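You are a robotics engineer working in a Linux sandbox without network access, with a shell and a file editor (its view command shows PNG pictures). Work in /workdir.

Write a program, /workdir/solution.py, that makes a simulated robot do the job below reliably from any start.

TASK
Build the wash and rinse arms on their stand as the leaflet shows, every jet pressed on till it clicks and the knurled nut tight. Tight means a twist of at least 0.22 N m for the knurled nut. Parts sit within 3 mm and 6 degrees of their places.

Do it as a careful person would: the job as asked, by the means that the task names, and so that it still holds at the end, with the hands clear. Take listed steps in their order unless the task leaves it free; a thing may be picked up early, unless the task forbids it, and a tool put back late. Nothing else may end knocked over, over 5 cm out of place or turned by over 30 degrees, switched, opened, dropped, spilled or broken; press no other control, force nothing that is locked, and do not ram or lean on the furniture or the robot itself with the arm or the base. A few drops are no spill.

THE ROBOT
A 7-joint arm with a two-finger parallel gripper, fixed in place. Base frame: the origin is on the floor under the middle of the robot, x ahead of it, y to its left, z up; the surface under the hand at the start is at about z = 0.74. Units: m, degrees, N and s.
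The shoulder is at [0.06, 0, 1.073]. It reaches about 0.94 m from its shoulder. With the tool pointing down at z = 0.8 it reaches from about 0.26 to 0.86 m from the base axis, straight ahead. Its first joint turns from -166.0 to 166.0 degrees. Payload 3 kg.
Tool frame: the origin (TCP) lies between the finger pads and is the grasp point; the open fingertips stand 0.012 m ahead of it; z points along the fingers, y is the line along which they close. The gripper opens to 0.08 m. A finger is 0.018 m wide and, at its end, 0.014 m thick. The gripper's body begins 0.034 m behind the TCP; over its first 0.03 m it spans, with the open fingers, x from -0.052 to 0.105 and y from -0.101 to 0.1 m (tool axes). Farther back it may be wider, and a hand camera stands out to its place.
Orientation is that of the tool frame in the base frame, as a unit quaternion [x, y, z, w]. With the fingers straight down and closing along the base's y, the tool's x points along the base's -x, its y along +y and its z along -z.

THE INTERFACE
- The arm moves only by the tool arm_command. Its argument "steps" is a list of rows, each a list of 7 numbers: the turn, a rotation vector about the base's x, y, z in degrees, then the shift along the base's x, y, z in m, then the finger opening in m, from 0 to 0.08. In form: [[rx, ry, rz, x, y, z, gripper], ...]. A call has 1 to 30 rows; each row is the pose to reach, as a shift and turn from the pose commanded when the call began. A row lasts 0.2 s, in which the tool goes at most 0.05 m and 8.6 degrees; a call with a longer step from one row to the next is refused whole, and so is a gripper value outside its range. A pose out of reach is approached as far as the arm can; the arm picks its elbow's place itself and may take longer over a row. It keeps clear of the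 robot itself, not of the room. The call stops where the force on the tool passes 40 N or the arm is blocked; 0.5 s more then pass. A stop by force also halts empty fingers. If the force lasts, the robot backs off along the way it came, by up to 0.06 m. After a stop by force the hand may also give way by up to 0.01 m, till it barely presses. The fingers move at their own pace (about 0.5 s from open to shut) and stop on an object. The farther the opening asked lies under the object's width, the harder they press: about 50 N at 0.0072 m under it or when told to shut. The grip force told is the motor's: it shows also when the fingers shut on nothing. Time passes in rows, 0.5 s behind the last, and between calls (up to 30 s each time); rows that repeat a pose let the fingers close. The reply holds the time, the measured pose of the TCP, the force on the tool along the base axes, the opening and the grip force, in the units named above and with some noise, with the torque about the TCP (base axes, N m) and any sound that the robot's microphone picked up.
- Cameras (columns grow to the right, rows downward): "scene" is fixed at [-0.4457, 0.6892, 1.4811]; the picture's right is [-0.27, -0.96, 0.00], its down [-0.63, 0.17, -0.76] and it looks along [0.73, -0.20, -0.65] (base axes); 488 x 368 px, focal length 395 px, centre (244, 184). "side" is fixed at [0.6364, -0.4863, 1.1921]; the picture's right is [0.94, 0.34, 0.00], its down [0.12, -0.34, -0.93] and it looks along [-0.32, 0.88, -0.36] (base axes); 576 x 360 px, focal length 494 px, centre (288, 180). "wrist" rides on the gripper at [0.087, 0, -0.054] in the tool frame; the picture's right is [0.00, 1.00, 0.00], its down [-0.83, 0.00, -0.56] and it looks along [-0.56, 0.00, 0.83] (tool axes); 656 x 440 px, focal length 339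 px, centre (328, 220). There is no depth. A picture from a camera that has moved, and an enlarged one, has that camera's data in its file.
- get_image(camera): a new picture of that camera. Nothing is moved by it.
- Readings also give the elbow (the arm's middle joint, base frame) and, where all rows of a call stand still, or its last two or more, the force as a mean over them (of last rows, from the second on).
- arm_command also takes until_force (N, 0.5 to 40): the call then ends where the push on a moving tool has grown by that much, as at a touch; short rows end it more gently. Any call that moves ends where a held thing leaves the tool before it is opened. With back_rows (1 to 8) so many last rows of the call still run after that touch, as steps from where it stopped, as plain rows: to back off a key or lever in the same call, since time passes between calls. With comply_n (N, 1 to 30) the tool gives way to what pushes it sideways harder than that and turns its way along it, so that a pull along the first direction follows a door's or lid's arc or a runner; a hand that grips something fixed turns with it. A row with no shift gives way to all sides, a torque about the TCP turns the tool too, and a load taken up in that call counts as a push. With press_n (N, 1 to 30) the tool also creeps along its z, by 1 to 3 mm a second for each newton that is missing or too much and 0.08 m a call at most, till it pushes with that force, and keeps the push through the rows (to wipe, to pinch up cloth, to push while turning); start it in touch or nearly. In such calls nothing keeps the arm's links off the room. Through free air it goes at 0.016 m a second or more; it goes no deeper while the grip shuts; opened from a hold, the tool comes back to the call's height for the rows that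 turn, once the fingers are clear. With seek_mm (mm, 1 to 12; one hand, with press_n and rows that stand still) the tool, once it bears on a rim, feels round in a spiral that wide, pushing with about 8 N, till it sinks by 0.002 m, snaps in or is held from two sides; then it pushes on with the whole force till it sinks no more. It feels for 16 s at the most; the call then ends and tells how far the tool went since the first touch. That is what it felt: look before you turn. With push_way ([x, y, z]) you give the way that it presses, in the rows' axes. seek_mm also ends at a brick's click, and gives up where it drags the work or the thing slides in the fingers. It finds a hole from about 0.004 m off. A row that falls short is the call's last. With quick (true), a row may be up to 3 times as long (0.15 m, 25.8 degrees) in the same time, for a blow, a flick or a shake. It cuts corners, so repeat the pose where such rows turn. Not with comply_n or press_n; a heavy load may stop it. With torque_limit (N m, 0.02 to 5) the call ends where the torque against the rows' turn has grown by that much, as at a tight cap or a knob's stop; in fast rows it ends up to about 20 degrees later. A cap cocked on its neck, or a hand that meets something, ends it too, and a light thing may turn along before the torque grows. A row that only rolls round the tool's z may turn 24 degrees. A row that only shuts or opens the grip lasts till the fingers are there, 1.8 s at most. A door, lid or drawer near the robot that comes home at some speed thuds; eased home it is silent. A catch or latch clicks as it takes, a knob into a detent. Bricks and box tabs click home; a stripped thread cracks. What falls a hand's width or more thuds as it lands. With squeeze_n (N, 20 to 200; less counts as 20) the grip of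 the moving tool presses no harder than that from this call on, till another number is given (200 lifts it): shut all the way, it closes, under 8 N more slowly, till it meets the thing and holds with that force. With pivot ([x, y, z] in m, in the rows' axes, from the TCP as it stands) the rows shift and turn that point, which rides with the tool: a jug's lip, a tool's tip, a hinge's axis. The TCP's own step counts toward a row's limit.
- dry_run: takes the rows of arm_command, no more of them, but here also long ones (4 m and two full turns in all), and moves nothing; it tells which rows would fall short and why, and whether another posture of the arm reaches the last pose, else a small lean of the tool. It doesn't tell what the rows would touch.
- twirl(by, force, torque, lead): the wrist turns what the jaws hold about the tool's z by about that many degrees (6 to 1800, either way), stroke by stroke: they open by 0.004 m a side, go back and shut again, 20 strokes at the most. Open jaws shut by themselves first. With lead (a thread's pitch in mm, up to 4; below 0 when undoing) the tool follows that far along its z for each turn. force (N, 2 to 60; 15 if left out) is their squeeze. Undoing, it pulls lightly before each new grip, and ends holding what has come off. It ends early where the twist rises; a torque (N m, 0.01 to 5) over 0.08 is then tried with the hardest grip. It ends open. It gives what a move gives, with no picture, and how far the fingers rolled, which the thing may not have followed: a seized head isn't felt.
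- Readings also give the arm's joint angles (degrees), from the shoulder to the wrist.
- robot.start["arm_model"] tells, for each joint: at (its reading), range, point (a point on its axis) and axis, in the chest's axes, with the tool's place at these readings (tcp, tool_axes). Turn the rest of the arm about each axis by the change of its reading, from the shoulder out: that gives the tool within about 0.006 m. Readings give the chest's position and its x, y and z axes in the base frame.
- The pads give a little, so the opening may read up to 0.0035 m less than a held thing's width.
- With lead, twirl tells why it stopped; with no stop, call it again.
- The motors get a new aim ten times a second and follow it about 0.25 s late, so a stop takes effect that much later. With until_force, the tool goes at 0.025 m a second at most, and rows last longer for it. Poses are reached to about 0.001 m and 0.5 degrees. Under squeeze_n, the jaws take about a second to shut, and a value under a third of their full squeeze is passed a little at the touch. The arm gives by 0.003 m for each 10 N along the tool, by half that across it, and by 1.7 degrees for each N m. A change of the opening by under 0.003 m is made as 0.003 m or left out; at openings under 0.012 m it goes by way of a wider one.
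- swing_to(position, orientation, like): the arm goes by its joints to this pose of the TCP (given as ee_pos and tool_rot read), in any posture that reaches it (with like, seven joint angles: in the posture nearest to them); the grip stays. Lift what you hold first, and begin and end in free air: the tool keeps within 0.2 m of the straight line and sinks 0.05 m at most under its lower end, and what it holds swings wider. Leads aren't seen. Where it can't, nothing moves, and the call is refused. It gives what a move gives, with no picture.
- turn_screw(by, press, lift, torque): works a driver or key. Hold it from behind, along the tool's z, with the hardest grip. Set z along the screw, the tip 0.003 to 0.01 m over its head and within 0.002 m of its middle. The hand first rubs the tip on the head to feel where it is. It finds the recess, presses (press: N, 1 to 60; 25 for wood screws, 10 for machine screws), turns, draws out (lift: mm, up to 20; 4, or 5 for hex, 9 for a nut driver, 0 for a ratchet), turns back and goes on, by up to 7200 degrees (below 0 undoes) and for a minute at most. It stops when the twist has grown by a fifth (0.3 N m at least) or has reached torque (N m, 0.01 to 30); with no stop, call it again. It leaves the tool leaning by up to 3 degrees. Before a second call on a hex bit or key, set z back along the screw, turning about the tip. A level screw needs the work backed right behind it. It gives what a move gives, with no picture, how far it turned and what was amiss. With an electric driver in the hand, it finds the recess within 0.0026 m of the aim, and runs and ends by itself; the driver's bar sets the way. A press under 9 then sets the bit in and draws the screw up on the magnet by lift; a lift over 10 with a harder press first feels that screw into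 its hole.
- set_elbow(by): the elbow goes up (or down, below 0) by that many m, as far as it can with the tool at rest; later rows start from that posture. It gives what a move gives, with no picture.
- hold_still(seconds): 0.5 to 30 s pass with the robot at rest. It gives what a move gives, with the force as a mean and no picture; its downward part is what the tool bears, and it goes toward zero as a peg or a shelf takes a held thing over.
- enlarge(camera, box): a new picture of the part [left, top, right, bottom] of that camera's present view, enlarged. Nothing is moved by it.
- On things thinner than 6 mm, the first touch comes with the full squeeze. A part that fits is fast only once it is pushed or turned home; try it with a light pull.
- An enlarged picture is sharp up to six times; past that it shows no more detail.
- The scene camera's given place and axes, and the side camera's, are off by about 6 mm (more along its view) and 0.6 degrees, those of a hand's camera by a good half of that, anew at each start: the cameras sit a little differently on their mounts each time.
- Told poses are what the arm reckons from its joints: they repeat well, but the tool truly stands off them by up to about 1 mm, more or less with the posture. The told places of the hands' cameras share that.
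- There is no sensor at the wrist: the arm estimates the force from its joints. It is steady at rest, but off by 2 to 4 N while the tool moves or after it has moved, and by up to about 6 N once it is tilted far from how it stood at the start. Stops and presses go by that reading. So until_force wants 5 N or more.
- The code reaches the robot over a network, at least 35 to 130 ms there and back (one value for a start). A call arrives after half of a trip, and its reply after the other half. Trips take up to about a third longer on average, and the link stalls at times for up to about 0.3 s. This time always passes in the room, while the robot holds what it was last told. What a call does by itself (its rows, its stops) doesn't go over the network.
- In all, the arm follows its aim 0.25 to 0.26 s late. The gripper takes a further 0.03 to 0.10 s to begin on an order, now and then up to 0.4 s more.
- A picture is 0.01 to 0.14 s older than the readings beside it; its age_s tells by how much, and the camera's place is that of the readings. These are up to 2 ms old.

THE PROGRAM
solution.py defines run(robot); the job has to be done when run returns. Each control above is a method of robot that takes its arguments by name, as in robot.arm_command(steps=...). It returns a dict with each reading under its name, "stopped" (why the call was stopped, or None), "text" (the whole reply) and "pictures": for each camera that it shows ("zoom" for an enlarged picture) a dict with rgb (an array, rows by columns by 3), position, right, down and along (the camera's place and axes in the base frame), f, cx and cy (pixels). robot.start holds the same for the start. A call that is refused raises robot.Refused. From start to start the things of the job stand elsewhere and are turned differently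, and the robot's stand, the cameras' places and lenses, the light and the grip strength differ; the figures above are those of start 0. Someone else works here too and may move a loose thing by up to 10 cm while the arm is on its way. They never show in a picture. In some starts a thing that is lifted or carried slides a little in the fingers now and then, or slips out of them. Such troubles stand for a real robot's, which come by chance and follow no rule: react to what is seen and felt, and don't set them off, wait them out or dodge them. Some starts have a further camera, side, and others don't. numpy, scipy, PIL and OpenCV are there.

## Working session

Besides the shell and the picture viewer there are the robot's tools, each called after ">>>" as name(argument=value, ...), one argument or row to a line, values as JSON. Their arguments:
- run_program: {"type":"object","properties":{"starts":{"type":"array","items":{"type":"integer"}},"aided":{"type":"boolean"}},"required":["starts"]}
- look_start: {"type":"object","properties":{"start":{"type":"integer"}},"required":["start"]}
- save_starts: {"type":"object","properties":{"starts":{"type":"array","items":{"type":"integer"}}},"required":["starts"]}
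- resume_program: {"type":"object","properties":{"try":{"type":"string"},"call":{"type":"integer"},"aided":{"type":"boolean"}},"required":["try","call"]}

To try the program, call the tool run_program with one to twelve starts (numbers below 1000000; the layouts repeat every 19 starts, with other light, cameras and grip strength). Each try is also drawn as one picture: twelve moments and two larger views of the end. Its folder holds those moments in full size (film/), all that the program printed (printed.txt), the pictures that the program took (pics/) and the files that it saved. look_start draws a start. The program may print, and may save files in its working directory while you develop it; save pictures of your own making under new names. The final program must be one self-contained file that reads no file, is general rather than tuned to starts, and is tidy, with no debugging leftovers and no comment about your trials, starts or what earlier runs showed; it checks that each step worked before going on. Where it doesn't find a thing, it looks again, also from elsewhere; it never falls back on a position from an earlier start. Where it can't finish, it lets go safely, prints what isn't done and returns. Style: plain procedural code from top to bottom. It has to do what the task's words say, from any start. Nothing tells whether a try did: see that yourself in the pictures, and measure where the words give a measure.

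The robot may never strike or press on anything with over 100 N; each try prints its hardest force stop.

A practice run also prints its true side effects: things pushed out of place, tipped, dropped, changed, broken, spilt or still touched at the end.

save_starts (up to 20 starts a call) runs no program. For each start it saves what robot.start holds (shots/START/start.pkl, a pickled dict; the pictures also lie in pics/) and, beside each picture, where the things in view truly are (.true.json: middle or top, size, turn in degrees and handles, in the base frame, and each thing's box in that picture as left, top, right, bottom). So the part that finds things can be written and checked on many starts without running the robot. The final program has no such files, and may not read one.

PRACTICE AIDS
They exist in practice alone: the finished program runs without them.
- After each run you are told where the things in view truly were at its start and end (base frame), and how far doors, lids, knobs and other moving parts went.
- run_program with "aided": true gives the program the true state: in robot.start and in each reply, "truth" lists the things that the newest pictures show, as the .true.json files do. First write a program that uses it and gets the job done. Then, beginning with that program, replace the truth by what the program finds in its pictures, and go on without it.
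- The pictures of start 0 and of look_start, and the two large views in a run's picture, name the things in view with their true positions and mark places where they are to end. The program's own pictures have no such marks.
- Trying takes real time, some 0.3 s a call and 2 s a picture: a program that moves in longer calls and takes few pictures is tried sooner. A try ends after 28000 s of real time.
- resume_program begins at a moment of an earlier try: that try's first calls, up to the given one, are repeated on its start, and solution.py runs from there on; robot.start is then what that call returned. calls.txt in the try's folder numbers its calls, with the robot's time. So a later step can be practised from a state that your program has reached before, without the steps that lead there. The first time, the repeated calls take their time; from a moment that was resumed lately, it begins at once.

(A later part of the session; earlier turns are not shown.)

>>> run_program(
  starts=[13,10,3],
)

```text
start 13: the program ran to its end; ended at 919 s after 661 calls; force stops 0; side effects: arm jet is still touched; picture: runs/017_start13/film.png
truly, at the start (base frame, m): spray arm stand middle [0.354, 0.406, 0.792], turned -40.0 degrees; thrust washer middle [0.297, 0.693, 0.758], turned -45.0 degrees; long wash arm middle [0.122, 0.691, 0.76], turned 45.0 degrees; spacer bush middle [0.577, 0.463, 0.751], turned 141.0 degrees; short rinse arm middle [0.576, 0.115, 0.758], turned 16.0 degrees; thrust washer middle [0.622, 0.368, 0.758], turned -45.0 degrees; black wash jet middle [0.108, 0.556, 0.757], turned 28.0 degrees; black wash jet middle [0.191, 0.539, 0.757], turned 172.0 degrees; black wash jet middle [0.185, 0.66, 0.757], turned -142.0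 degrees; black wash jet middle [0.105, 0.602, 0.757], turned -37.0 degrees; black wash jet middle [0.264, 0.614, 0.757], turned 142.0 degrees; black wash jet middle [0.104, 0.49, 0.757], turned -104.0 degrees; red drive jet middle [0.079, 0.794, 0.749], turned -40.0 degrees; red drive jet middle [0.237, 0.726, 0.757], turned 70.0 degrees; blue rinse jet middle [0.488, 0.227, 0.756], turned 145.0 degrees; blue rinse jet middle [0.528, 0.314, 0.756], turned 78.0 degrees
truly, at the end (base frame, m): spray arm stand middle [0.354, 0.406, 0.792], turned -40.0 degrees; thrust washer middle [0.297, 0.693, 0.758], turned -45.0 degrees; long wash arm middle [0.354, 0.406, 0.787], turned -40.0 degrees; spacer bush middle [0.577, 0.463, 0.751], turned 141.0 degrees; short rinse arm middle [0.576, 0.115, 0.758], turned 16.0 degrees; thrust washer middle [0.354, 0.406, 0.772], turned -74.0 degrees; black wash jet middle [0.116, 0.54, 0.757], turned 28.0 degrees; black wash jet middle [0.39, 0.376, 0.801], turned 175.0 degrees; black wash jet middle [0.174, 0.653, 0.936], turned -123.0 degrees; black wash jet middle [0.104, 0.611, 0.757], turned -37.0 degrees; black wash jet middle [0.415, 0.355, 0.801], turned 152.0 degrees; black wash jet middle [0.441, 0.334, 0.8], turned -111.0 degrees; red drive jet middle [0.079, 0.794, 0.749], turned -40.0 degrees; red drive jet middle [0.237, 0.726, 0.757], turned 70.0 degrees; blue rinse jet middle [0.487, 0.225, 0.756], turned -126.0 degrees; blue rinse jet middle [0.53, 0.314, 0.756], turned -7.0 degrees
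Step 1: the washer doesn't sit right
Step 1: the washer doesn't sit right
Step 1: the washer doesn't sit right
Step 6: the black jet can't be put on as it is held
Step 6: the black jet can't be put on as it is held
Step 6: the black jet can't be put on as it is held
Step 6: the black jet can't be put on as it is held
Step 6: the black jet can't be put on as it is held
Step 6: the black jet can't be put on as it is held
Step 6: the black jet can't be put on as it is held
Step 6: the black jet can't be put on as it is held
Not done: black jet, black jet, black jet, red jet, red jet, bush, short arm, blue jet, blue jet, blue jet, blue jet, washer, nut

start 10: the program ran to its end; ended at 865 s after 540 calls; force stops 0; side effects: none; picture: runs/017_start10/film.png
truly, at the start (base frame, m): spray arm stand middle [0.464, 0.48, 0.792], turned -48.0 degrees; thrust washer middle [0.402, 0.72, 0.758], turned -46.0 degrees; long wash arm middle [0.228, 0.721, 0.76], turned 44.0 degrees; spacer bush middle [0.665, 0.381, 0.759], turned -44.0 degrees; short rinse arm middle [0.719, 0.237, 0.758], turned 48.0 degrees; thrust washer middle [0.714, 0.412, 0.758], turned -42.0 degrees; black wash jet middle [0.153, 0.717, 0.749], turned -137.0 degrees; black wash jet middle [0.198, 0.552, 0.757], turned 125.0 degrees; black wash jet middle [0.246, 0.59, 0.757], turned 179.0 degrees; black wash jet middle [0.306, 0.595, 0.757], turned -150.0 degrees; black wash jet middle [0.321, 0.662, 0.757], turned -123.0 degrees; black wash jet middle [0.192, 0.76, 0.749], turned -128.0 degrees; red drive jet middle [0.236, 0.808, 0.749], turned -180.0 degrees; red drive jet middle [0.372, 0.785, 0.757], turned 128.0 degrees; blue rinse jet middle [0.603, 0.127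, 0.756], turned 101.0 degrees; blue rinse jet middle [0.562, 0.156, 0.756], turned -23.0 degrees
truly, at the end (base frame, m): spray arm stand middle [0.464, 0.48, 0.792], turned -48.0 degrees; long wash arm middle [0.465, 0.48, 0.787], turned 132.0 degrees; spacer bush middle [0.665, 0.381, 0.759], turned -44.0 degrees; short rinse arm middle [0.719, 0.237, 0.758], turned 48.0 degrees; thrust washer middle [0.714, 0.412, 0.758], turned -42.0 degrees; black wash jet middle [0.153, 0.717, 0.749], turned -137.0 degrees; black wash jet middle [0.262, 0.584, 0.757], turned 140.0 degrees; black wash jet middle [0.541, 0.397, 0.8], turned -180.0 degrees; black wash jet middle [0.496, 0.446, 0.801], turned -137.0 degrees; black wash jet middle [0.518, 0.421, 0.8], turned -121.0 degrees; black wash jet middle [0.192, 0.76, 0.749], turned -128.0 degrees; red drive jet middle [0.236, 0.808, 0.749], turned -180.0 degrees; red drive jet middle [0.372, 0.785, 0.757], turned 128.0 degrees; blue rinse jet middle [0.603, 0.127, 0.756], turned 101.0 degrees; blue rinse jet middle [0.562, 0.156, 0.756], turned -23.0 degrees; blue rinse jet middle [0.697, 0.293, 0.756], turned 139.0 degrees
Step 6: the black jet can't be put on as it is held
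Step 6: no black jet lies where one was seen
Step 6: no black jet lies where one was seen
Step 6: the stand isn't seen clearly
Step 6: no black jet lies where one was seen
Step 6: the place for the black jet isn't seen clearly
Step 6: no black jet lies where one was seen
Step 6: no black jet lies where one was seen
Not done: black jet, black jet, black jet, red jet, red jet, bush, short arm, blue jet, blue jet, blue jet, blue jet, washer, nut

start 3: the program ran to its end; ended at 913 s after 616 calls; force stops 0; side effects: arm jet is still touched; picture: runs/017_start3/film.png
truly, at the start (base frame, m): spray arm stand middle [0.413, 0.404, 0.792], turned -45.0 degrees; thrust washer middle [0.332, 0.658, 0.758], turned -45.0 degrees; long wash arm middle [0.158, 0.655, 0.76], turned 45.0 degrees; spacer bush middle [0.705, 0.293, 0.759], turned -28.0 degrees; short rinse arm middle [0.655, 0.158, 0.758], turned 45.0 degrees; thrust washer middle [0.658, 0.332, 0.758], turned -45.0 degrees; black wash jet middle [0.165, 0.534, 0.757], turned -52.0 degrees; black wash jet middle [0.245, 0.606, 0.757], turned 143.0 degrees; black wash jet middle [0.294, 0.576, 0.757], turned 33.0 degrees; black wash jet middle [0.189, 0.431, 0.749], turned 47.0 degrees; black wash jet middle [0.19, 0.497, 0.757], turned 23.0 degrees; black wash jet middle [0.192, 0.558, 0.757], turned 118.0 degrees; red drive jet middle [0.299, 0.725, 0.757], turned 126.0 degrees; red drive jet middle [0.351, 0.756, 0.749], turned -7.0 degrees; blue rinse jet middle [0.704, 0.13, 0.748], turned -120.0 degrees; blue rinse jet middle [0.484, 0.104, 0.756], turned -18.0 degrees
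truly, at the end (base frame, m): spray arm stand middle [0.413, 0.404, 0.792], turned -45.0 degrees; thrust washer middle [0.413, 0.405, 0.772], turned -117.0 degrees; long wash arm middle [0.413, 0.405, 0.787], turned -45.0 degrees; spacer bush middle [0.705, 0.293, 0.759], turned -28.0 degrees; short rinse arm middle [0.655, 0.158, 0.758], turned 45.0 degrees; thrust washer middle [0.658, 0.332, 0.758], turned -45.0 degrees; black wash jet middle [0.165, 0.633, 0.936], turned -53.0 degrees; black wash jet middle [0.47, 0.348, 0.8], turned 98.0 degrees; black wash jet middle [0.447, 0.371, 0.801], turned 32.0 degrees; black wash jet middle [0.095, 0.534, 0.757], turned 64.0 degrees; black wash jet middle [0.494, 0.325, 0.8], turned 19.0 degrees; black wash jet middle [0.222, 0.575, 0.757], turned 117.0 degrees; red drive jet middle [0.299, 0.725, 0.757], turned 126.0 degrees; red drive jet middle [0.351, 0.756, 0.749], turned -7.0 degrees; blue rinse jet middle [0.704, 0.13, 0.748], turned -120.0 degrees; blue rinse jet middle [0.484, 0.104, 0.756], turned -18.0 degrees
Step 4: there is no room to set the black jet down
Step 6: the black jet can't be put on as it is held
Step 6: the black jet has been moved
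Step 6: the black jet can't be put on as it is held
Step 6: the black jet can't be put on as it is held
Step 6: the black jet can't be put on as it is held
Step 6: the black jet can't be put on as it is held
Step 6: the black jet can't be put on as it is held
Step 6: the black jet can't be put on as it is held
Not done: black jet, black jet, black jet, red jet, red jet, bush, short arm, blue jet, blue jet, blue jet, blue jet, washer, nut
```

```bash
cd /workdir && ls && wc -l src/* dev/* && cat build.sh && ls runs | tail -8 && cat src/a_geometry.py src/b_shapes.py
```

```text
build.sh
dev
mont.py
montage.py
pics
runs
shots
solution.py
src
start0
tmp
truths.py
    96 src/a_geometry.py
   133 src/b_shapes.py
   259 src/c_pictures.py
   227 src/d_arm.py
   145 src/e_scene.py
   207 src/f_parts.py
   198 src/g_handling.py
   180 src/h_assembly.py
    39 src/y_main.py
    38 dev/ba_sift.py
    19 dev/base0.py
    43 dev/base1.py
     7 dev/c1.py
    40 dev/c2.py
     8 dev/c3.py
    12 dev/c4.py
    13 dev/c5.py
    28 dev/c6.py
    41 dev/d1.py
    24 dev/d2.py
     8 dev/d3.py
    16 dev/d4.py
    44 dev/d5.py
    30 dev/d6.py
    35 dev/d7.py
     8 dev/d8.py
     9 dev/e1.py
    10 dev/e2.py
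    33 dev/e3.py
     6 dev/e4.py
    15 dev/e5.py
    67 dev/eng.py
    20 dev/f1.py
    20 dev/f2.py
    19 dev/f3.py
    17 dev/f4.py
    31 dev/f5.py
    25 dev/fit2.py
    39 dev/fit3.py
    30 dev/fit4.py
    23 dev/fit5.py
    24 dev/fit5b.py
    38 dev/fit6.py
    32 dev/fit7.py
    63 dev/fitdims.py
    21 dev/g1.py
    17 dev/g2.py
    29 dev/g3.py
    53 dev/lib.py
    31 dev/t1.py
    29 dev/util.py
     9 dev/x1.py
    23 dev/x10.py
    14 dev/x2.py
    22 dev/x3.py
    25 dev/x4.py
    30 dev/x5.py
    43 dev/x6.py
    62 dev/x7.py
    22 dev/x8.py
    13 dev/x9.py
    27 dev/y1.py
    36 dev/y2.py
    74 dev/z_log.py
  2999 total
#!/bin/bash
cd /workdir; if [ "$1" = final ]; then cat src/[a-y]*.py > solution.py; else cat src/[a-y]*.py dev/z_log.py $1 > solution.py; fi; python3 -m py_compile solution.py && wc -l solution.py; rm -rf __pycache__
013_start4
013_start9
014_start13
015_start13
016_start13
017_start10
017_start13
017_start3
"""Builds the wash and rinse arms on their stand, in the order of the leaflet.

Lengths are millimetres and angles degrees. A pose is a 4 x 4 matrix in the robot's base frame.
Things are found by matching models of them to the edges in the wrist camera's pictures.
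"""
import cv2
import numpy as np
from scipy.optimize import least_squares
from scipy.spatial import ConvexHull
from scipy.spatial.transform import Rotation

inv, norm = np.linalg.inv, np.linalg.norm


class Record:
    """A bag of named values."""

    def __init__(self, **values):
        vars(self).update(values)


class Setback(Exception):
    """An attempt went wrong in a way that a new attempt may mend."""


# ---------------------------------------------------------------- poses

def frame(position=(0, 0, 0), rotation=np.eye(3)):
    pose = np.eye(4)
    pose[:3, :3], pose[:3, 3] = rotation, position
    return pose


def shift(x=0, y=0, z=0):
    return frame((x, y, z))


def spin(axis, angle):
    return frame(rotation=turn(angle * np.eye(3)["xyz".index(axis)]))


def turn(vector):
    return cv2.Rodrigues(np.radians(np.array(vector, float)))[0]


def carry(pose, points):
    return np.asarray(points) @ pose[:3, :3].T + pose[:3, 3]


def unit(vectors):
    return vectors / np.maximum(norm(vectors, axis=-1, keepdims=True), 1e-12)


def nudge(pose, change):
    """The pose shifted by change[:3] and turned about its own origin by change[3:]."""
    return frame(pose[:3, 3] + change[:3], turn(change[3:]) @ pose[:3, :3])


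def difference(pose, other):
    """The change that nudges the other pose onto this one."""
    rotation = Rotation.from_matrix(pose[:3, :3] @ other[:3, :3].T)
    return np.r_[pose[:3, 3] - other[:3, 3], rotation.as_rotvec(degrees=True)]


def heading(vector):
    return np.degrees(np.arctan2(vector[1], vector[0]))


def lean(pose):
    """How far a part's axis is off the vertical."""
    return np.degrees(np.arccos(np.clip(pose[2, 2], -1, 1)))


def level(pose):
    return frame(pose[:3, 3]) @ spin("z", heading(pose[:3, 0]))


def raised(pose, height):
    return shift(z=height) @ pose


def wrap(angle):
    return (angle + 180) % 360 - 180


def pointing(position, yaw, tilt=0, roll=0):
    """A tool pose with the camera towards yaw. A positive tilt raises the camera's side."""
    return frame(position) @ spin("z", yaw) @ spin("y", -tilt) @ spin("x", 180 + roll)


def attitude(tool):
    """The yaw, tilt and roll of a tool pose."""
    upright = Rotation.from_matrix(tool[:3, :3] * [1, -1, -1])
    return upright.as_euler("ZYX", degrees=True) * [1, -1, 1]


# ---------------------------------------------------------------- models

def ring(radius, z, x=0, corners=32):
    angles = np.arange(corners) * 2 * np.pi / corners
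    return np.c_[x + radius * np.cos(angles), radius * np.sin(angles), np.full(corners, z)]


def lathe(profile, x=0, corners=32):
    return np.vstack([ring(radius, z, x, corners) for radius, z in profile])


def grid(xs, ys, zs):
    return np.array([[x, y, z] for x in xs for y in ys for z in zs], float)


def thinned(solid):
    """A solid with fewer corners, if it has many."""
    return solid[::1 + len(solid) // 60]


def faces(points):
    return np.unique(ConvexHull(points).equations.round(5), axis=0)


def shape(solids, lines=(), floor=-np.inf, **facts):
    """Convex solids, and closed lines that show from above (1), from below (-1) or always (0).

    Outlines under the floor are not looked for.
    """
    return Record(solids=solids, faces=[faces(solid) for solid in solids], lines=lines, floor=floor, **facts)


def stand_shape():
    solids = [grid((-144.5, 144.5), (-24.65, 24.65), (-12, 12)),
              grid((-24.65, 24.65), (-119.6, 119.6), (-12, 12)),
              lathe([(19.9, 12), (19.9, 28.6), (18.5, 30)]),
              lathe([(4.95, 30), (4.95, 101.6)]), lathe([(4, 101.6), (4, 104)])]
    for end in (1, -1):
        low, tall = end * np.array([127.05, 134.3]), end * np.array([76.13, 83.85])
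        solids += [grid(low, (-20.85, 20.85), (12, 34.7)), grid((-15.6, 15.6), tall, (12, 72.9))]
        for side in (1, -1):
            solids.append(np.array([[x, side * y, z] for x in low for y, z in
                                    ((17, 34.7), (17, 39.75), (20.95, 44.6), (20.95, 34.7))]))
            solids.append(np.array([[side * x, y, z] for y in tall for x, z in
                                    ((12, 72.9), (12, 77.9), (16.1, 82.6), (16.1, 72.9))]))
    return shape([solid - (0, 0, 0.5) for solid in solids], floor=11.4)


def finger_marks(width):
    """The edges of the pads, in the tool frame."""
    lines = []
    for side in (1, -1):
        for ends in ([(8.7, 9.43, -5), (8.7, 9.43, 10)], [(8.5, 2, 10.15), (8.5, 8, 10.15)],
                     [(-7, 8.01, -5.65), (7, 8.01, -5.65)]):
            lines.append(((np.array(ends) + [0, width / 2, 0]) * [1, side, 1], 0))
    return shape([], lines)


def round_shape(name, colour, profile, rings, **facts):
    """A turned part, with its origin in its middle. Rests are the leans at which it can lie."""
    radii, heights = np.transpose(profile)
    flank = heights[radii == radii.max()]
    return shape([lathe(profile)], [(ring(radius, z), side) for radius, z, side in rings], name=name,
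                 tint=TINTS[colour], radius=radii.max(), half=heights.max(), flank=flank, **facts)


def jet_shape(colour, radius, socket, creased):
    rings = [(radius, -9.5, -1), (socket, -9.5, -1), (3.5, 9.5, 1), (1.55, 9.5, 1)]
    return round_shape(colour + " jet", colour, [(radius, -9.5), (radius, 3.4), (3.5, 9.5)],
                       rings + [(radius, 3.4, 0)] * creased, family="jet", rests=(0, 90, 127, 180), depth=7.5)


def collar_shape(name, colour, radius, half, chamfer, **facts):
    profile = [(radius - 0.45, -half), (radius, 0.45 - half), (radius, half - 0.45), (radius - 0.45, half)]
    rings = [(r, side * z, side) for r, z in (profile[-1], (5.5, half - chamfer)) for side in (1, -1)]
    return round_shape(name, colour, profile, rings, family="collar", **facts)


def nut_shape():
    rings = [(16.7, 8, 1), (5.4, 7.2, 1), (16.7, -3, -1), (11, -8, -1), (5.4, -7.2, -1)]
    return round_shape("nut", "brass", [(11, -8), (17, -2.7), (17, 7.6), (16.7, 8)], rings,
                       family="nut", rests=(0, 20, 90, 180), depth=4)


def arm_shape(name, length, side, half, hub, nipples, stub):
    """A bar with rounded edges, a hub and nipples. Its rim is its outline from above."""
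    bar = [grid((-length, length), (3 - side - y, side - 3 + y), (3 - half - z, half - 3 + z))
           for y, z in ((3, 0), (2.6, 1.5), (1.5, 2.6), (0, 3))]
    solids = [np.vstack(bar), lathe([(hub, -half), (hub, half - 0.5), (hub - 0.5, half)])]
    rings = [ring(hub - 0.5, half), ring(7, half), ring(5.5, half - 1.5)]
    for x in np.r_[nipples, np.negative(nipples)]:
        solids.append(lathe([(stub, half), (stub, half + 7.1), (stub - 0.9, half + 8)], x, 16))
        rings.append(ring(stub - 0.9, half + 8, x, 16))
    neck = np.arcsin((side - 0.7) / hub)
    arc = hub * np.exp(1j * np.linspace(neck, np.pi - neck, 9))
    edge = np.vstack([[length, side - 0.7], np.c_[arc.real, arc.imag], [-length, side - 0.7]])
    return shape(solids, [(line, 1) for line in rings], floor=0, name=name, family="arm", radius=side + 0.5,
                 half=half, hub=hub, flank=(3 - half, half - 3), depth=7.5,
                 rim=np.c_[np.vstack([edge, -edge]), np.full(2 * len(edge), half)])


# Brightness, red less green and blue less green, as logarithms against the table; then their spread.
TINTS = {"red": ((-0.9, 1.0, -0.05), (0.6, 0.35, 0.3)), "blue": ((-0.35, -0.45, 0.55), (0.6, 0.25, 0.2)),
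         "brass": ((-0.1, 0.2, -0.75), (0.7, 0.18, 0.28)), "black": ((-1.4, -0.05, 0), (0.5, 0.25, 0.2)),
         "white": ((0.7, 0, -0.03), (0.25, 0.12, 0.12)), "grey": ((-0.45, 0, 0.03), (0.55, 0.12, 0.12))}

TABLE = 740  # about; the calibration measures it
SPINDLE_TOP = 103.7
TORQUE = 0.32  # N m
SLANT = 25  # how far off its axis a part may be held when it's put on
# Where to try a bore that doesn't go on at once: along and across the wrist camera's line of sight.
OFFSETS = ((0, 0), (1.1, 0), (-1.1, 0), (0, 1), (0, -1), (2.2, 0), (-2.2, 0), (1.3, 1.3), (-1.3, -1.3),
           (1.3, -1.3), (-1.3, 1.3))

STAND = stand_shape()
MAT = shape([grid((-99.3, 99.3), (-169.2, 169.2), (-12, 8))], floor=7.9)
LEAFLET = shape([carry(shift(z=5.5) @ spin("x", -29.6), grid((-210.5, 210.5), (0, 3), (0, 297)))])
PEDESTAL = shape([lathe([(10, -10), (10, -2.5)])])
WASHER = collar_shape("washer", "white", 18, 2.5, 0.9, rests=(0, 20), depth=6)
BUSH = collar_shape("bush", "grey", 13, 11, 1.45, rests=(0, 25, 90), depth=8)
NUT = nut_shape()
BLACK_JET, RED_JET = jet_shape("black", 9, 4.3, True), jet_shape("red", 9, 4.3, True)
BLUE_JET = jet_shape("blue", 7.75, 3.3, False)
LONG_ARM = arm_shape("long arm", 160, 15.1, 8, 23.85, (47, 80, 113, 148), 4)
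SHORT_ARM = arm_shape("short arm", 120, 10.85, 6.5, 19.3, (55, 105), 3)

# The leaflet's steps: each part, the arm that carries it (None for the stand) and its place on that.
STEPS = ([(WASHER, None, shift(z=32.5)), (LONG_ARM, None, shift(z=43))]
         + [(BLACK_JET, LONG_ARM, shift(x, 0, 17.5)) for x in (47, 80, 113, -47, -80, -113)]
         + [(RED_JET, LONG_ARM, shift(x, 0, 17.5)) for x in (148, -148)]
         + [(BUSH, None, shift(z=62)), (SHORT_ARM, None, shift(z=79.5) @ spin("z", 90))]
         + [(BLUE_JET, SHORT_ARM, shift(x, 0, 16)) for x in (55, 105, -55, -105)]
         + [(WASHER, None, shift(z=88.5)), (NUT, None, shift(z=99))])
```

```bash
cd /workdir && cat src/c_pictures.py src/d_arm.py
```

```text
# ---------------------------------------------------------------- pictures

def make_view(picture):
    left, _, right = np.linalg.svd(np.c_[picture["right"], picture["down"], picture["along"]])
    told = frame(1000 * np.array(picture["position"]), left @ right)
    return Record(told=told, pose=told, f=picture["f"], centre=np.array([picture["cx"], picture["cy"]]),
                  rgb=picture["rgb"], blind=np.zeros(picture["rgb"].shape[:2], bool), levels={})


def place_view(job, view):
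    """Works out where the tool and the wrist camera really were for a picture."""
    view.tool = nudge(view.told, job.told_error) @ inv(job.told_mount)
    view.pose = view.tool @ job.mount
    view.blind = cover(view, [carry(view.tool, finger) for finger in fingers(view.width)], 2)
    return view


def project(view, points):
    seen = (points - view.pose[:3, 3]) @ view.pose[:3, :3]
    return view.centre + view.f * seen[..., :2] / np.maximum(seen[..., 2:], 1)


def silhouette(view, points):
    return cv2.convexHull(np.clip(project(view, points), -1e4, 1e4).astype(np.float32))


def cover(view, solids, margin=0):
    """The pixels that these solids take up, grown by a margin."""
    mask = np.zeros(view.rgb.shape[:2], np.uint8)
    for solid in solids:
        cv2.fillConvexPoly(mask, silhouette(view, solid).astype(np.int32), 1)
    return cv2.dilate(mask, np.ones((2 * margin + 1,) * 2, np.uint8)) > 0


def wrist_view(job, picture):
    view = make_view(picture)
    view.width, view.read = 1000 * job.reading["width"], tool_pose(job)
    return place_view(job, view)


def look(job, target=None, size=90):
    """A wrist picture and, given a target, an enlargement that shows size mm around it."""
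    wide = wrist_view(job, job.robot.get_image(camera="wrist")["pictures"]["wrist"])
    if target is None:
        return [wide]
    whole = np.array(wide.rgb.shape[1::-1], float)
    zoom = np.clip(whole[1] * norm(target - wide.pose[:3, 3]) / (wide.f * size), 1.2, 6)
    half = whole / zoom / 2
    middle = np.clip(project(wide, target), half, whole - half)
    box = [float(side) for side in np.r_[middle - half, middle + half]]
    return [wide, wrist_view(job, job.robot.enlarge(camera="wrist", box=box)["pictures"]["zoom"])]


def softened(view, scale=1):
    """The picture shrunk by that scale and smoothed, and the slope that its grain has."""
    if scale not in view.levels:
        image = view.rgb.astype(np.float32)
        image = cv2.resize(image, None, fx=1 / scale, fy=1 / scale, interpolation=cv2.INTER_AREA)
        image = cv2.GaussianBlur(image, (0, 0), 0.8)
        view.levels[scale] = image, np.median(norm(image[::4, 2:] - image[::4, :-2], axis=2)) / 2
    return view.levels[scale]


# ---------------------------------------------------------------- matching models to edges

def blocked(planes, points, eye):
    """Whether a convex solid lies between each point and the eye."""
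    height = points @ planes[:, :3].T + planes[:, 3]
    rate = (eye - points) @ planes[:, :3].T
    crossing = -height / np.where(rate == 0, 1e-9, rate)
    return (np.where(rate < 0, crossing, 0).max(1, initial=0)
            < np.where(rate >= 0, crossing, 1).min(1, initial=1))


def outline(model, pose, view, spacing, others=()):
    """Points on the model's edges that show in the view, and the edges' normals in the picture."""
    eye = carry(inv(pose), view.pose[:3, 3])
    loops = []
    for k, solid in enumerate(model.solids):
        pixels = project(view, carry(pose, solid)).astype(np.float32)
        loops.append((solid[cv2.convexHull(pixels, returnPoints=False)[:, 0]], k))
    loops += [(line, -1) for line, side in model.lines
              if side == 0 or side * unit(eye - line.mean(0))[2] > 0.25]
    points, normals, owners = [], [], []
    for loop, k in loops:
        loop = np.vstack([loop, loop[:1]])
        steps = np.diff(project(view, carry(pose, loop)), axis=0)
        along = np.r_[0, np.cumsum(norm(steps, axis=1))]
        stations = np.arange(spacing / 2, along[-1], max(spacing, along[-1] / 800))
        i = np.searchsorted(along, stations) - 1
        depth = np.maximum(carry(inv(view.pose) @ pose, loop)[:, 2], 1)
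        near, far = (along[i + 1] - stations) / depth[i], (stations - along[i]) / depth[i + 1]
        points.append(loop[i] + (far / (near + far))[:, None] * (loop[i + 1] - loop[i]))
        normals.append(unit(steps[i]) @ [[0, -1], [1, 0]])
        owners.append(np.full(len(i), k))
    points, normals, owners = np.vstack(points), np.vstack(normals), np.concatenate(owners)
    pixels = project(view, carry(pose, points))
    shown = ((pixels > 4) & (pixels < np.array(view.rgb.shape[1::-1]) - 4)).all(1)
    shown &= points[:, 2] >= model.floor
    if model.solids:
        shown[shown] = ~view.blind[tuple(pixels[shown].astype(int).T[::-1])]
    probes = points + 0.25 * normals @ view.pose[:3, :2].T @ pose[:3, :3]
    probes += np.where(owners < 0, 2, -0.8)[:, None] * unit(eye - probes)
    for k, planes in enumerate(model.faces):
        tested = shown & (owners != k)
        shown[tested] = ~blocked(planes, probes[tested], eye)
    for other, place in others:
        relative = inv(place) @ pose
        for planes in other.faces:
            shown[shown] = ~blocked(planes, carry(relative, probes[shown]), carry(relative, eye))
    return carry(pose, points[shown]), normals[shown]


def find_edges(image, grain, pixels, normals, reach):
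    """How far along each normal the likeliest edge lies, and how distinct it is (0 to 1)."""
    steps = np.arange(-reach - 1.5, reach + 1.6, 0.5)
    tangents = normals @ [[0, 1], [-1, 0]]
    lanes = []
    for lane in (-1.5, 0, 1.5):
        at = (pixels + lane * tangents - 0.5)[:, None] + steps[:, None] * normals[:, None]
        lanes.append(cv2.remap(image, at.astype(np.float32), None, cv2.INTER_LINEAR,
                               borderMode=cv2.BORDER_REPLICATE))
    profile = sum(lanes) / 3
    slope = norm(profile[:, 4:] - profile[:, :-4], axis=2) / 2
    askew = norm(lanes[2] - lanes[0], axis=2)[:, 3:-3] / 3
    before, here, after = slope[:, :-2], slope[:, 1:-1], slope[:, 2:]
    distinct = here ** 2 / (here ** 2 + 6 * askew ** 2 + (2 * grain + 1) ** 2)
    distinct *= (here >= before) & (here >= after)
    steps = steps[3:-3]
    merit = distinct * here ** 0.3 * np.exp(-0.8 * (steps / reach) ** 2)
    best = np.arange(len(pixels)), merit.argmax(1)
    bend = np.minimum(before + after - 2 * here, -1e-6)[best]
    return steps[best[1]] + 0.25 * np.clip((before - after)[best] / bend, -1, 1), distinct[best]


def edge_terms(model, pose, view, reach, others):
    """For each edge point: its motion with the pose, miss, distinctness, reach and weight."""
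    pixel = norm(pose[:3, 3] - view.pose[:3, 3]) / view.f
    scale = 2 ** int(np.clip(np.ceil(np.log2(reach / pixel / 5)), 0, 4))
    points, normals = outline(model, pose, view, 4 * scale, others)
    if len(points) < 6:
        return np.zeros((0, 10))
    span = max(2.0, round(reach / pixel / scale))
    miss, distinct = find_edges(*softened(view, scale), project(view, points) / scale, normals, span)
    seen = carry(inv(view.pose), points)
    across = np.c_[normals, -(normals * seen[:, :2]).sum(1) / seen[:, 2]] @ view.pose[:3, :3].T
    size = scale * seen[:, 2] / view.f
    weight = min(0.25, 16 / len(points)) / (0.12 ** 2 + (0.3 * size) ** 2)
    return np.c_[across, np.radians(np.cross(points - pose[:3, 3], across)),
                 miss * size, distinct, span * size, weight]


def fit(model, pose, views, reaches, slack, axes=np.eye(3), others=()):
    """Moves a model onto the edges within each reach in turn.

    The slack is how far the pose may be off along and about the axes. The result holds the pose,
    the share of the outline that met an edge, and how closely the edges fix the pose.
    """
    axes = np.kron(np.eye(2), axes)
    prior = axes @ np.diag(1 / np.square(slack)) @ axes.T
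    moved = np.zeros(6)
    for reach in reaches:
        terms = np.vstack([np.zeros((0, 10))] + [edge_terms(model, pose, view, reach, others) for view in views])
        if not len(terms):
            return Record(pose=pose, score=0.0, firmness=prior)
        motion, (miss, distinct, span, weight) = terms[:, :6], terms[:, 6:].T
        step = np.zeros(6)
        for softness in (0.6, 0.35, 0.25):
            trust = weight * distinct / (1 + ((miss - motion @ step) / (softness * span)) ** 2)
            firmness = motion.T @ (trust[:, None] * motion) + prior
            step = np.linalg.solve(firmness, motion.T @ (trust * miss) - prior @ moved)
        moved += step
        pose = nudge(pose, step)
    met = distinct * np.exp(-((miss - motion @ step) / (0.6 * span)) ** 2)
    return Record(pose=pose, score=np.average(met, weights=weight), firmness=firmness)


# ---------------------------------------------------------------- searching maps of the table

def make_area(origin, xs, ys, cell):
    """A map's extent: the pose of its first cell, the cell's size and the count of cells."""
    return Record(corner=origin @ shift(xs[0], ys[0]), cell=cell,
                  size=(int((xs[1] - xs[0]) / cell), int((ys[1] - ys[0]) / cell)))


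def flatten(view, image, area, height):
    """An image of the view, laid out on the area at that height. What isn't seen is not a number."""
    plane = inv(view.pose) @ area.corner @ shift(z=height)
    rays = np.c_[area.cell * plane[:3, :2], plane[:3, 3]]
    lens = np.array([[view.f, 0, view.centre[0] - 0.5], [0, view.f, view.centre[1] - 0.5], [0, 0, 1]])
    image = np.array(image, np.float32)
    image[view.blind] = np.nan
    flat = cv2.warpPerspective(image, lens @ rays, area.size, borderValue=(np.nan,) * 4,
                               flags=cv2.INTER_LINEAR | cv2.WARP_INVERSE_MAP)
    depth = rays[2, 0] * np.arange(area.size[0]) + rays[2, 1] * np.arange(area.size[1])[:, None]
    flat[depth + rays[2, 2] < 20] = np.nan
    return flat


def peaks(score, apart, count):
    """The cells (column, row) of the highest local maxima."""
    rows, columns = np.nonzero(score >= cv2.dilate(score, np.ones((apart, apart), np.uint8)))
    found = []
    for i in np.argsort(-score[rows, columns])[:20 * count]:
        if all(np.hypot(columns[i] - column, rows[i] - row) > apart / 2 for column, row in found):
            found.append((columns[i], rows[i]))
    return found[:count]


def sweep(area, maps, points, weights, yaws, count=1):
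    """The level poses at which a pattern of weighted points answers the maps best."""
    half = int(norm(points, axis=1).max() / area.cell) + 2
    best = np.full(maps[0].shape, -np.inf, np.float32)
    best_yaw = np.zeros(best.shape)
    for yaw in yaws:
        cells = half + np.round(points @ spin("z", yaw)[:2, :2].T / area.cell).astype(int)
        score = 0
        for layer, weight in zip(maps, weights(yaw)):
            kernel = np.zeros((2 * half + 1,) * 2, np.float32)
            np.add.at(kernel, (cells[:, 1], cells[:, 0]), weight)
            score = score + cv2.filter2D(layer, -1, kernel, borderType=cv2.BORDER_CONSTANT)
        best_yaw[score > best] = yaw
        best = np.maximum(best, score)
    return [(best[row, column], area.corner @ shift(column * area.cell, row * area.cell)
             @ spin("z", best_yaw[row, column])) for column, row in peaks(best, 15, count)]


def edge_maps(views, area, height):
    """The edges that the views agree on at that height, as the cosine and sine of twice their angle."""
    total = 0
    for view in views:
        dy, dx = np.gradient(flatten(view, np.log(softened(view)[0] + 20), area, height), axis=(0, 1))
        strength = (dx * dx + dy * dy).sum(2) + 0.06 ** 2
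        layers = [(dx * dx - dy * dy).sum(2), (2 * dx * dy).sum(2), strength]
        total = total + np.nan_to_num(layers / strength)
    return [cv2.GaussianBlur(layer / (total[2] + 0.3), (0, 0), 1) for layer in total[:2]]


def spot_rim(views, rim, area, yaws, count):
    """The level poses at which a closed, level line follows the edges best, with a score each."""
    ends = np.roll(rim, -1, axis=0)
    pieces = [np.linspace(start, end, int(norm(end - start) / 2) + 1, endpoint=False)
              for start, end in zip(rim, ends)]
    angles = np.repeat([heading(way) + 90 for way in ends - rim], [len(piece) for piece in pieces])

    def weights(yaw):
        doubled = np.radians(2 * (angles + yaw))
        return np.array([np.cos(doubled), np.sin(doubled)]) / len(angles)

    return sweep(area, edge_maps(views, area, rim[0, 2]), np.vstack(pieces)[:, :2], weights, yaws, count)


def mosaic(views, images, area, height):
    """The median of the views' images on the area, and zero where fewer than two of them see it."""
    layers = np.sort([flatten(view, image, area, height) for view, image in zip(views, images)], axis=0)
    count = np.isfinite(layers).sum(0, keepdims=True)
    middle = [np.take_along_axis(layers, np.maximum(count - odd, 0) // 2, 0) for odd in (0, 1)]
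    return np.where(count > 1, np.mean(middle, axis=0), 0)[0]
# ---------------------------------------------------------------- the arm and the room for it

def fingers(width):
    """Each finger as two convex solids in the tool frame."""
    pad = grid((-9, 9), (0, 14.5), (-6, 12))
    root = np.vstack([grid((-9, 9), (4, 15), [-6]), grid((-11, 11), (4, 27), [-34])])
    return [(solid + [0, width / 2, 0]) * [1, side, 1] for side in (1, -1) for solid in (pad, root)]


def hand_points(width):
    """Points on the hand, each with the room that it needs as a fourth value."""
    tips = np.vstack([grid(np.linspace(-9, 9, 5), np.linspace(0, 14, 5), [12]), grid((-9, 0, 9), (0, 7, 15), (3, -6)),
                      grid((-10, 0, 10), (4, 21), [-16]), grid((-11, 0, 11), (6, 27), [-26])])
    tips += [0, width / 2, 0]
    body = [grid(np.linspace(-19, 19, 5), np.linspace(-101, 101, 25), [-34])]
    body += [grid((-x, x), np.linspace(-101, 101, 21), [z]) for x, z in ((23, -45), (25, -58))]
    body += [grid((-x, x), np.linspace(-101, 101, 9), [z]) for x, z in ((28, -75), (32, -95))]
    body += [grid((-52, -44, -36, -28), (-16, -8, 0, 8, 16), [-46]),
             grid([-52], (-16, 0, 16), (-58, -70, -83))]
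    body += [grid([x], (-12, 0, 12), [z]) for x, z in (
        (45, -88), (60, -81), (75, -75), (77, -64), (87, -57), (98, -51), (105, -61), (111, -71))]
    wrist = lathe([(50, z) for z in range(-110, -280, -40)], corners=8)
    groups = ((np.vstack([tips, tips * [1, -1, 1]]), 1), (np.vstack(body), 3), (wrist, 15))
    return np.vstack([np.c_[points, np.full(len(points), room)] for points, room in groups])


def part_points(model, pose):
    """Points on a part at that pose, each with the room that it needs as a fourth value."""
    points = np.vstack([thinned(solid) for solid in model.solids])
    points = np.vstack([points] + [model.solids[0] * (share, 1, 1) for share in np.arange(0.1, 1, 0.1)
                                   if model.family == "arm"])
    return np.c_[carry(pose, points), np.zeros(len(points))]


def make_room(job, solids):
    """Obstacles that reach down to the floor, so that a hand clear of them can go straight up."""
    planes = [np.array([[0, 0, 1, -job.table]])]
    for solid in solids:
        hull = faces(np.vstack([solid, solid * [1, 1, 0]]))
        planes.append(np.vstack([hull[hull[:, 2] > -0.5], (0, 0, 1, -solid[:, 2].max())]))
    starts = np.cumsum([0] + [len(group) for group in planes[:-1]])
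    return Record(planes=np.vstack(planes).astype(np.float32), starts=starts)


def gaps(room, pose, points):
    """How much room points (with their needs) that ride on a pose have to spare over each plane."""
    placed = np.c_[carry(pose, points[:, :3]), np.ones(len(points))].astype(np.float32)
    return room.planes @ placed.T - points[:, 3].astype(np.float32)


def clearance(room, pose, points):
    return np.maximum.reduceat(gaps(room, pose, points), room.starts, axis=0).min()


def lift_needed(room, pose, points, up):
    """How far the points have to go along a direction to be clear."""
    spare, rates = gaps(room, pose, points), np.maximum(room.planes[:, :3] @ up, 1e-4).astype(np.float32)
    return max(0.0, float(np.minimum.reduceat(-spare / rates[:, None], room.starts, axis=0).max()))


def arm_pose(job, joints):
    """The tool's pose, and each joint's point and axis, at these joint angles."""
    arm, link, points, axes = job.arm, job.arm.chest, [], []
    for angle, point, axis in zip(joints - arm.at, arm.points, arm.axes):
        points.append(carry(link, point))
        axes.append(link[:3, :3] @ axis)
        rotation = turn(angle * axis)
        link = link @ frame(point - rotation @ point, rotation)
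    return link @ arm.tool, np.array(points), np.array(axes)


def bearing(job, point):
    """The direction from the robot's shoulder to a point."""
    return heading(point - carry(job.arm.chest, job.arm.points[0]))


def solve_arm(job, tool, joints=None):
    """Joint angles for a tool pose, with the elbow up and off all limits, or None."""
    low, high = job.arm.range.T + [[4, 4, 100, 26, 40, 8, 6], [-4, -4, -100, -6, -40, -8, -6]]
    if joints is None:
        outward = bearing(job, tool[:3, 3])
        wrist = (outward + 180 - attitude(tool)[0] - job.arm.range[6, 0] + 16) % 360
        joints = np.array([outward, 20, 0, 105, 0, 55, wrist + job.arm.range[6, 0] - 16])
    ease, scale = np.array([1, 1, 0.1, 1, 1, 1, 1]), np.array([0.2, 0.2, 0.2, 1, 1, 1])
    for _ in range(30):
        joints = np.clip(joints, low, high)
        pose, points, axes = arm_pose(job, joints)
        error = scale * difference(tool, pose)
        if norm(error) < 0.05:
            return joints
        motion = (scale * np.c_[np.radians(np.cross(axes, pose[:3, 3] - points)), axes]).T
        step = ease * (motion.T @ np.linalg.solve(motion * ease @ motion.T + 1e-3 * np.eye(6), error))
        joints = joints + step * min(1, 25 / abs(step).max())
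    return None


def reachable(job, room, tool, joints=None):
    """Joint angles for a tool pose at which the forearm is clear as well, or None."""
    joints = solve_arm(job, tool, joints)
    if joints is None:
        return None
    points = arm_pose(job, joints)[1]
    forearm = np.c_[np.linspace(points[3], points[5], 5), np.full(5, 75)]
    return joints if clearance(room, np.eye(4), forearm) > 0 else None


# ---------------------------------------------------------------- moving

def tool_pose(job):
    return frame(1000 * np.array(job.reading["ee_pos"]),
                 Rotation.from_quat(job.reading["tool_rot"]).as_matrix())


def take_reading(job, reading):
    job.reading = reading
    job.sounds += reading.get("heard", "") + " "
    if job.held and 1000 * reading["width"] < job.held.width - 4:
        job.held = None
        raise Setback("the part left the fingers")


def follow(job, path, **options):
    """Sends the tool through the poses, a row each. Returns why it stopped early, if it did."""
    for first in range(0, len(path), 20):
        start, changes = job.aim, [difference(pose, job.aim) for pose in path[first:first + 20]]
        rows = [[float(value) for value in (*change[3:], *change[:3] / 1000, job.opening / 1000)]
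                for change in changes]
        reading = job.robot.arm_command(steps=rows, **options)
        job.aim, job.reading = nudge(start, changes[-1]), reading
        stopped = reading["stopped"]
        if stopped:
            job.aim = tool_pose(job)
            if "row's line" in stopped:
                way = unit(changes[-1][:3])
                job.aim = frame(way * (way @ (job.aim - start)[:3, 3])) @ start
        take_reading(job, reading)
        if stopped:
            return stopped
    return None


def line(start, goal, stride=45, way=0):
    """Poses along a straight line. With way at 1, the hand turns the long way round."""
    turned = wrap(attitude(goal) - attitude(start))
    turned[0] -= way * 360 * np.sign(turned[0])
    travel = goal[:3, 3] - start[:3, 3]
    count = int(max(norm(travel) / stride, (abs(turned[0]) + norm(turned[1:])) / 8.2)) + 1
    return [pointing(start[:3, 3] + share * travel, *(attitude(start) + share * turned))
            for share in np.arange(1, count + 1) / count]


def glide(job, path):
    """A move through free air."""
    stopped = follow(job, path)
    if stopped:
        raise Setback(stopped)


def move(job, goal, stride=20):
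    glide(job, line(job.aim, goal, stride) + [goal])


def touch(job, goal, force=8, stride=2):
    """A slow, straight move that ends at a touch. Tells whether it met something."""
    return follow(job, line(job.aim, goal, stride), until_force=force) is not None


def set_opening(job, opening):
    job.opening = float(np.clip(opening, 0, 80))
    follow(job, [job.aim] * 3)


def at_height(pose, z):
    return raised(pose, z - pose[2, 3])


def passable(job, rooms, points, stops, way):
    """The path through the stops, if it is within reach and its legs across are clear of all rooms."""
    path, joints = [], np.array(job.reading["joint angles"], float)
    for k, (last, stop) in enumerate(zip([job.aim] + stops, stops)):
        change, turns = difference(stop, last), way if k == len(stops) - 2 else 0
        if norm(np.delete(change, 2)) > 0.01 and any(
                clearance(room, pose, points) < 8 for pose in line(last, stop, 15, turns) for room in rooms):
            return None
        path += line(last, stop, way=turns) * bool(norm(change) > 0.01)
    for pose in path:
        joints = reachable(job, rooms[0], pose, joints)
        if joints is None:
            return None
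    return path


def route(job, goal):
    """A path for the hand and what it holds: straight, or else up, across and down. Or None."""
    final = solve_arm(job, goal)
    if final is None:
        return None
    canopy = carry(job.stand, lathe([(210, 0), (210, 106)], corners=12))
    rooms = make_room(job, obstacles(job)), make_room(job, [canopy])
    start, points = job.aim, hand_points(job.opening)
    if job.held:
        points = np.vstack([hand_points(job.held.width), part_points(job.held.model, job.held.pose)])
    lowest = max(start[2, 3], goal[2, 3])
    heights = np.arange(lowest, max(lowest + 1, job.table + 340), 20)
    routes = [[goal, goal]] + [[at_height(start, z), at_height(goal, z), goal] for z in heights]
    for z in heights[::2]:
        for outward in (bearing(job, (start + goal)[:3, 3] / 2), bearing(job, start[:3, 3])):
            inward = carry(job.arm.chest @ spin("z", outward), (520, 0, 0))
            yaw = attitude(start)[0] + outward - bearing(job, start[:3, 3])
            routes.append([at_height(start, z), at_height(pointing(inward, yaw), z), at_height(goal, z), goal])
    joints = job.reading["joint angles"]
    needed = final[0] - final[6] - joints[0] + joints[6]
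    for stops in routes:
        before = start if len(stops) < 4 else stops[1]
        made = wrap(attitude(before)[0] - attitude(start)[0]) + wrap(attitude(goal)[0] - attitude(before)[0])
        path = passable(job, rooms, points, stops, int(abs(needed - made) > 180))
        if path is not None:
            return path + [goal] * 2
    return None


def travel(job, goal):
    """Takes the hand to a pose by a free way. Tells whether there was one."""
    path = route(job, goal)
    if path:
        glide(job, path)
    return bool(path)
```

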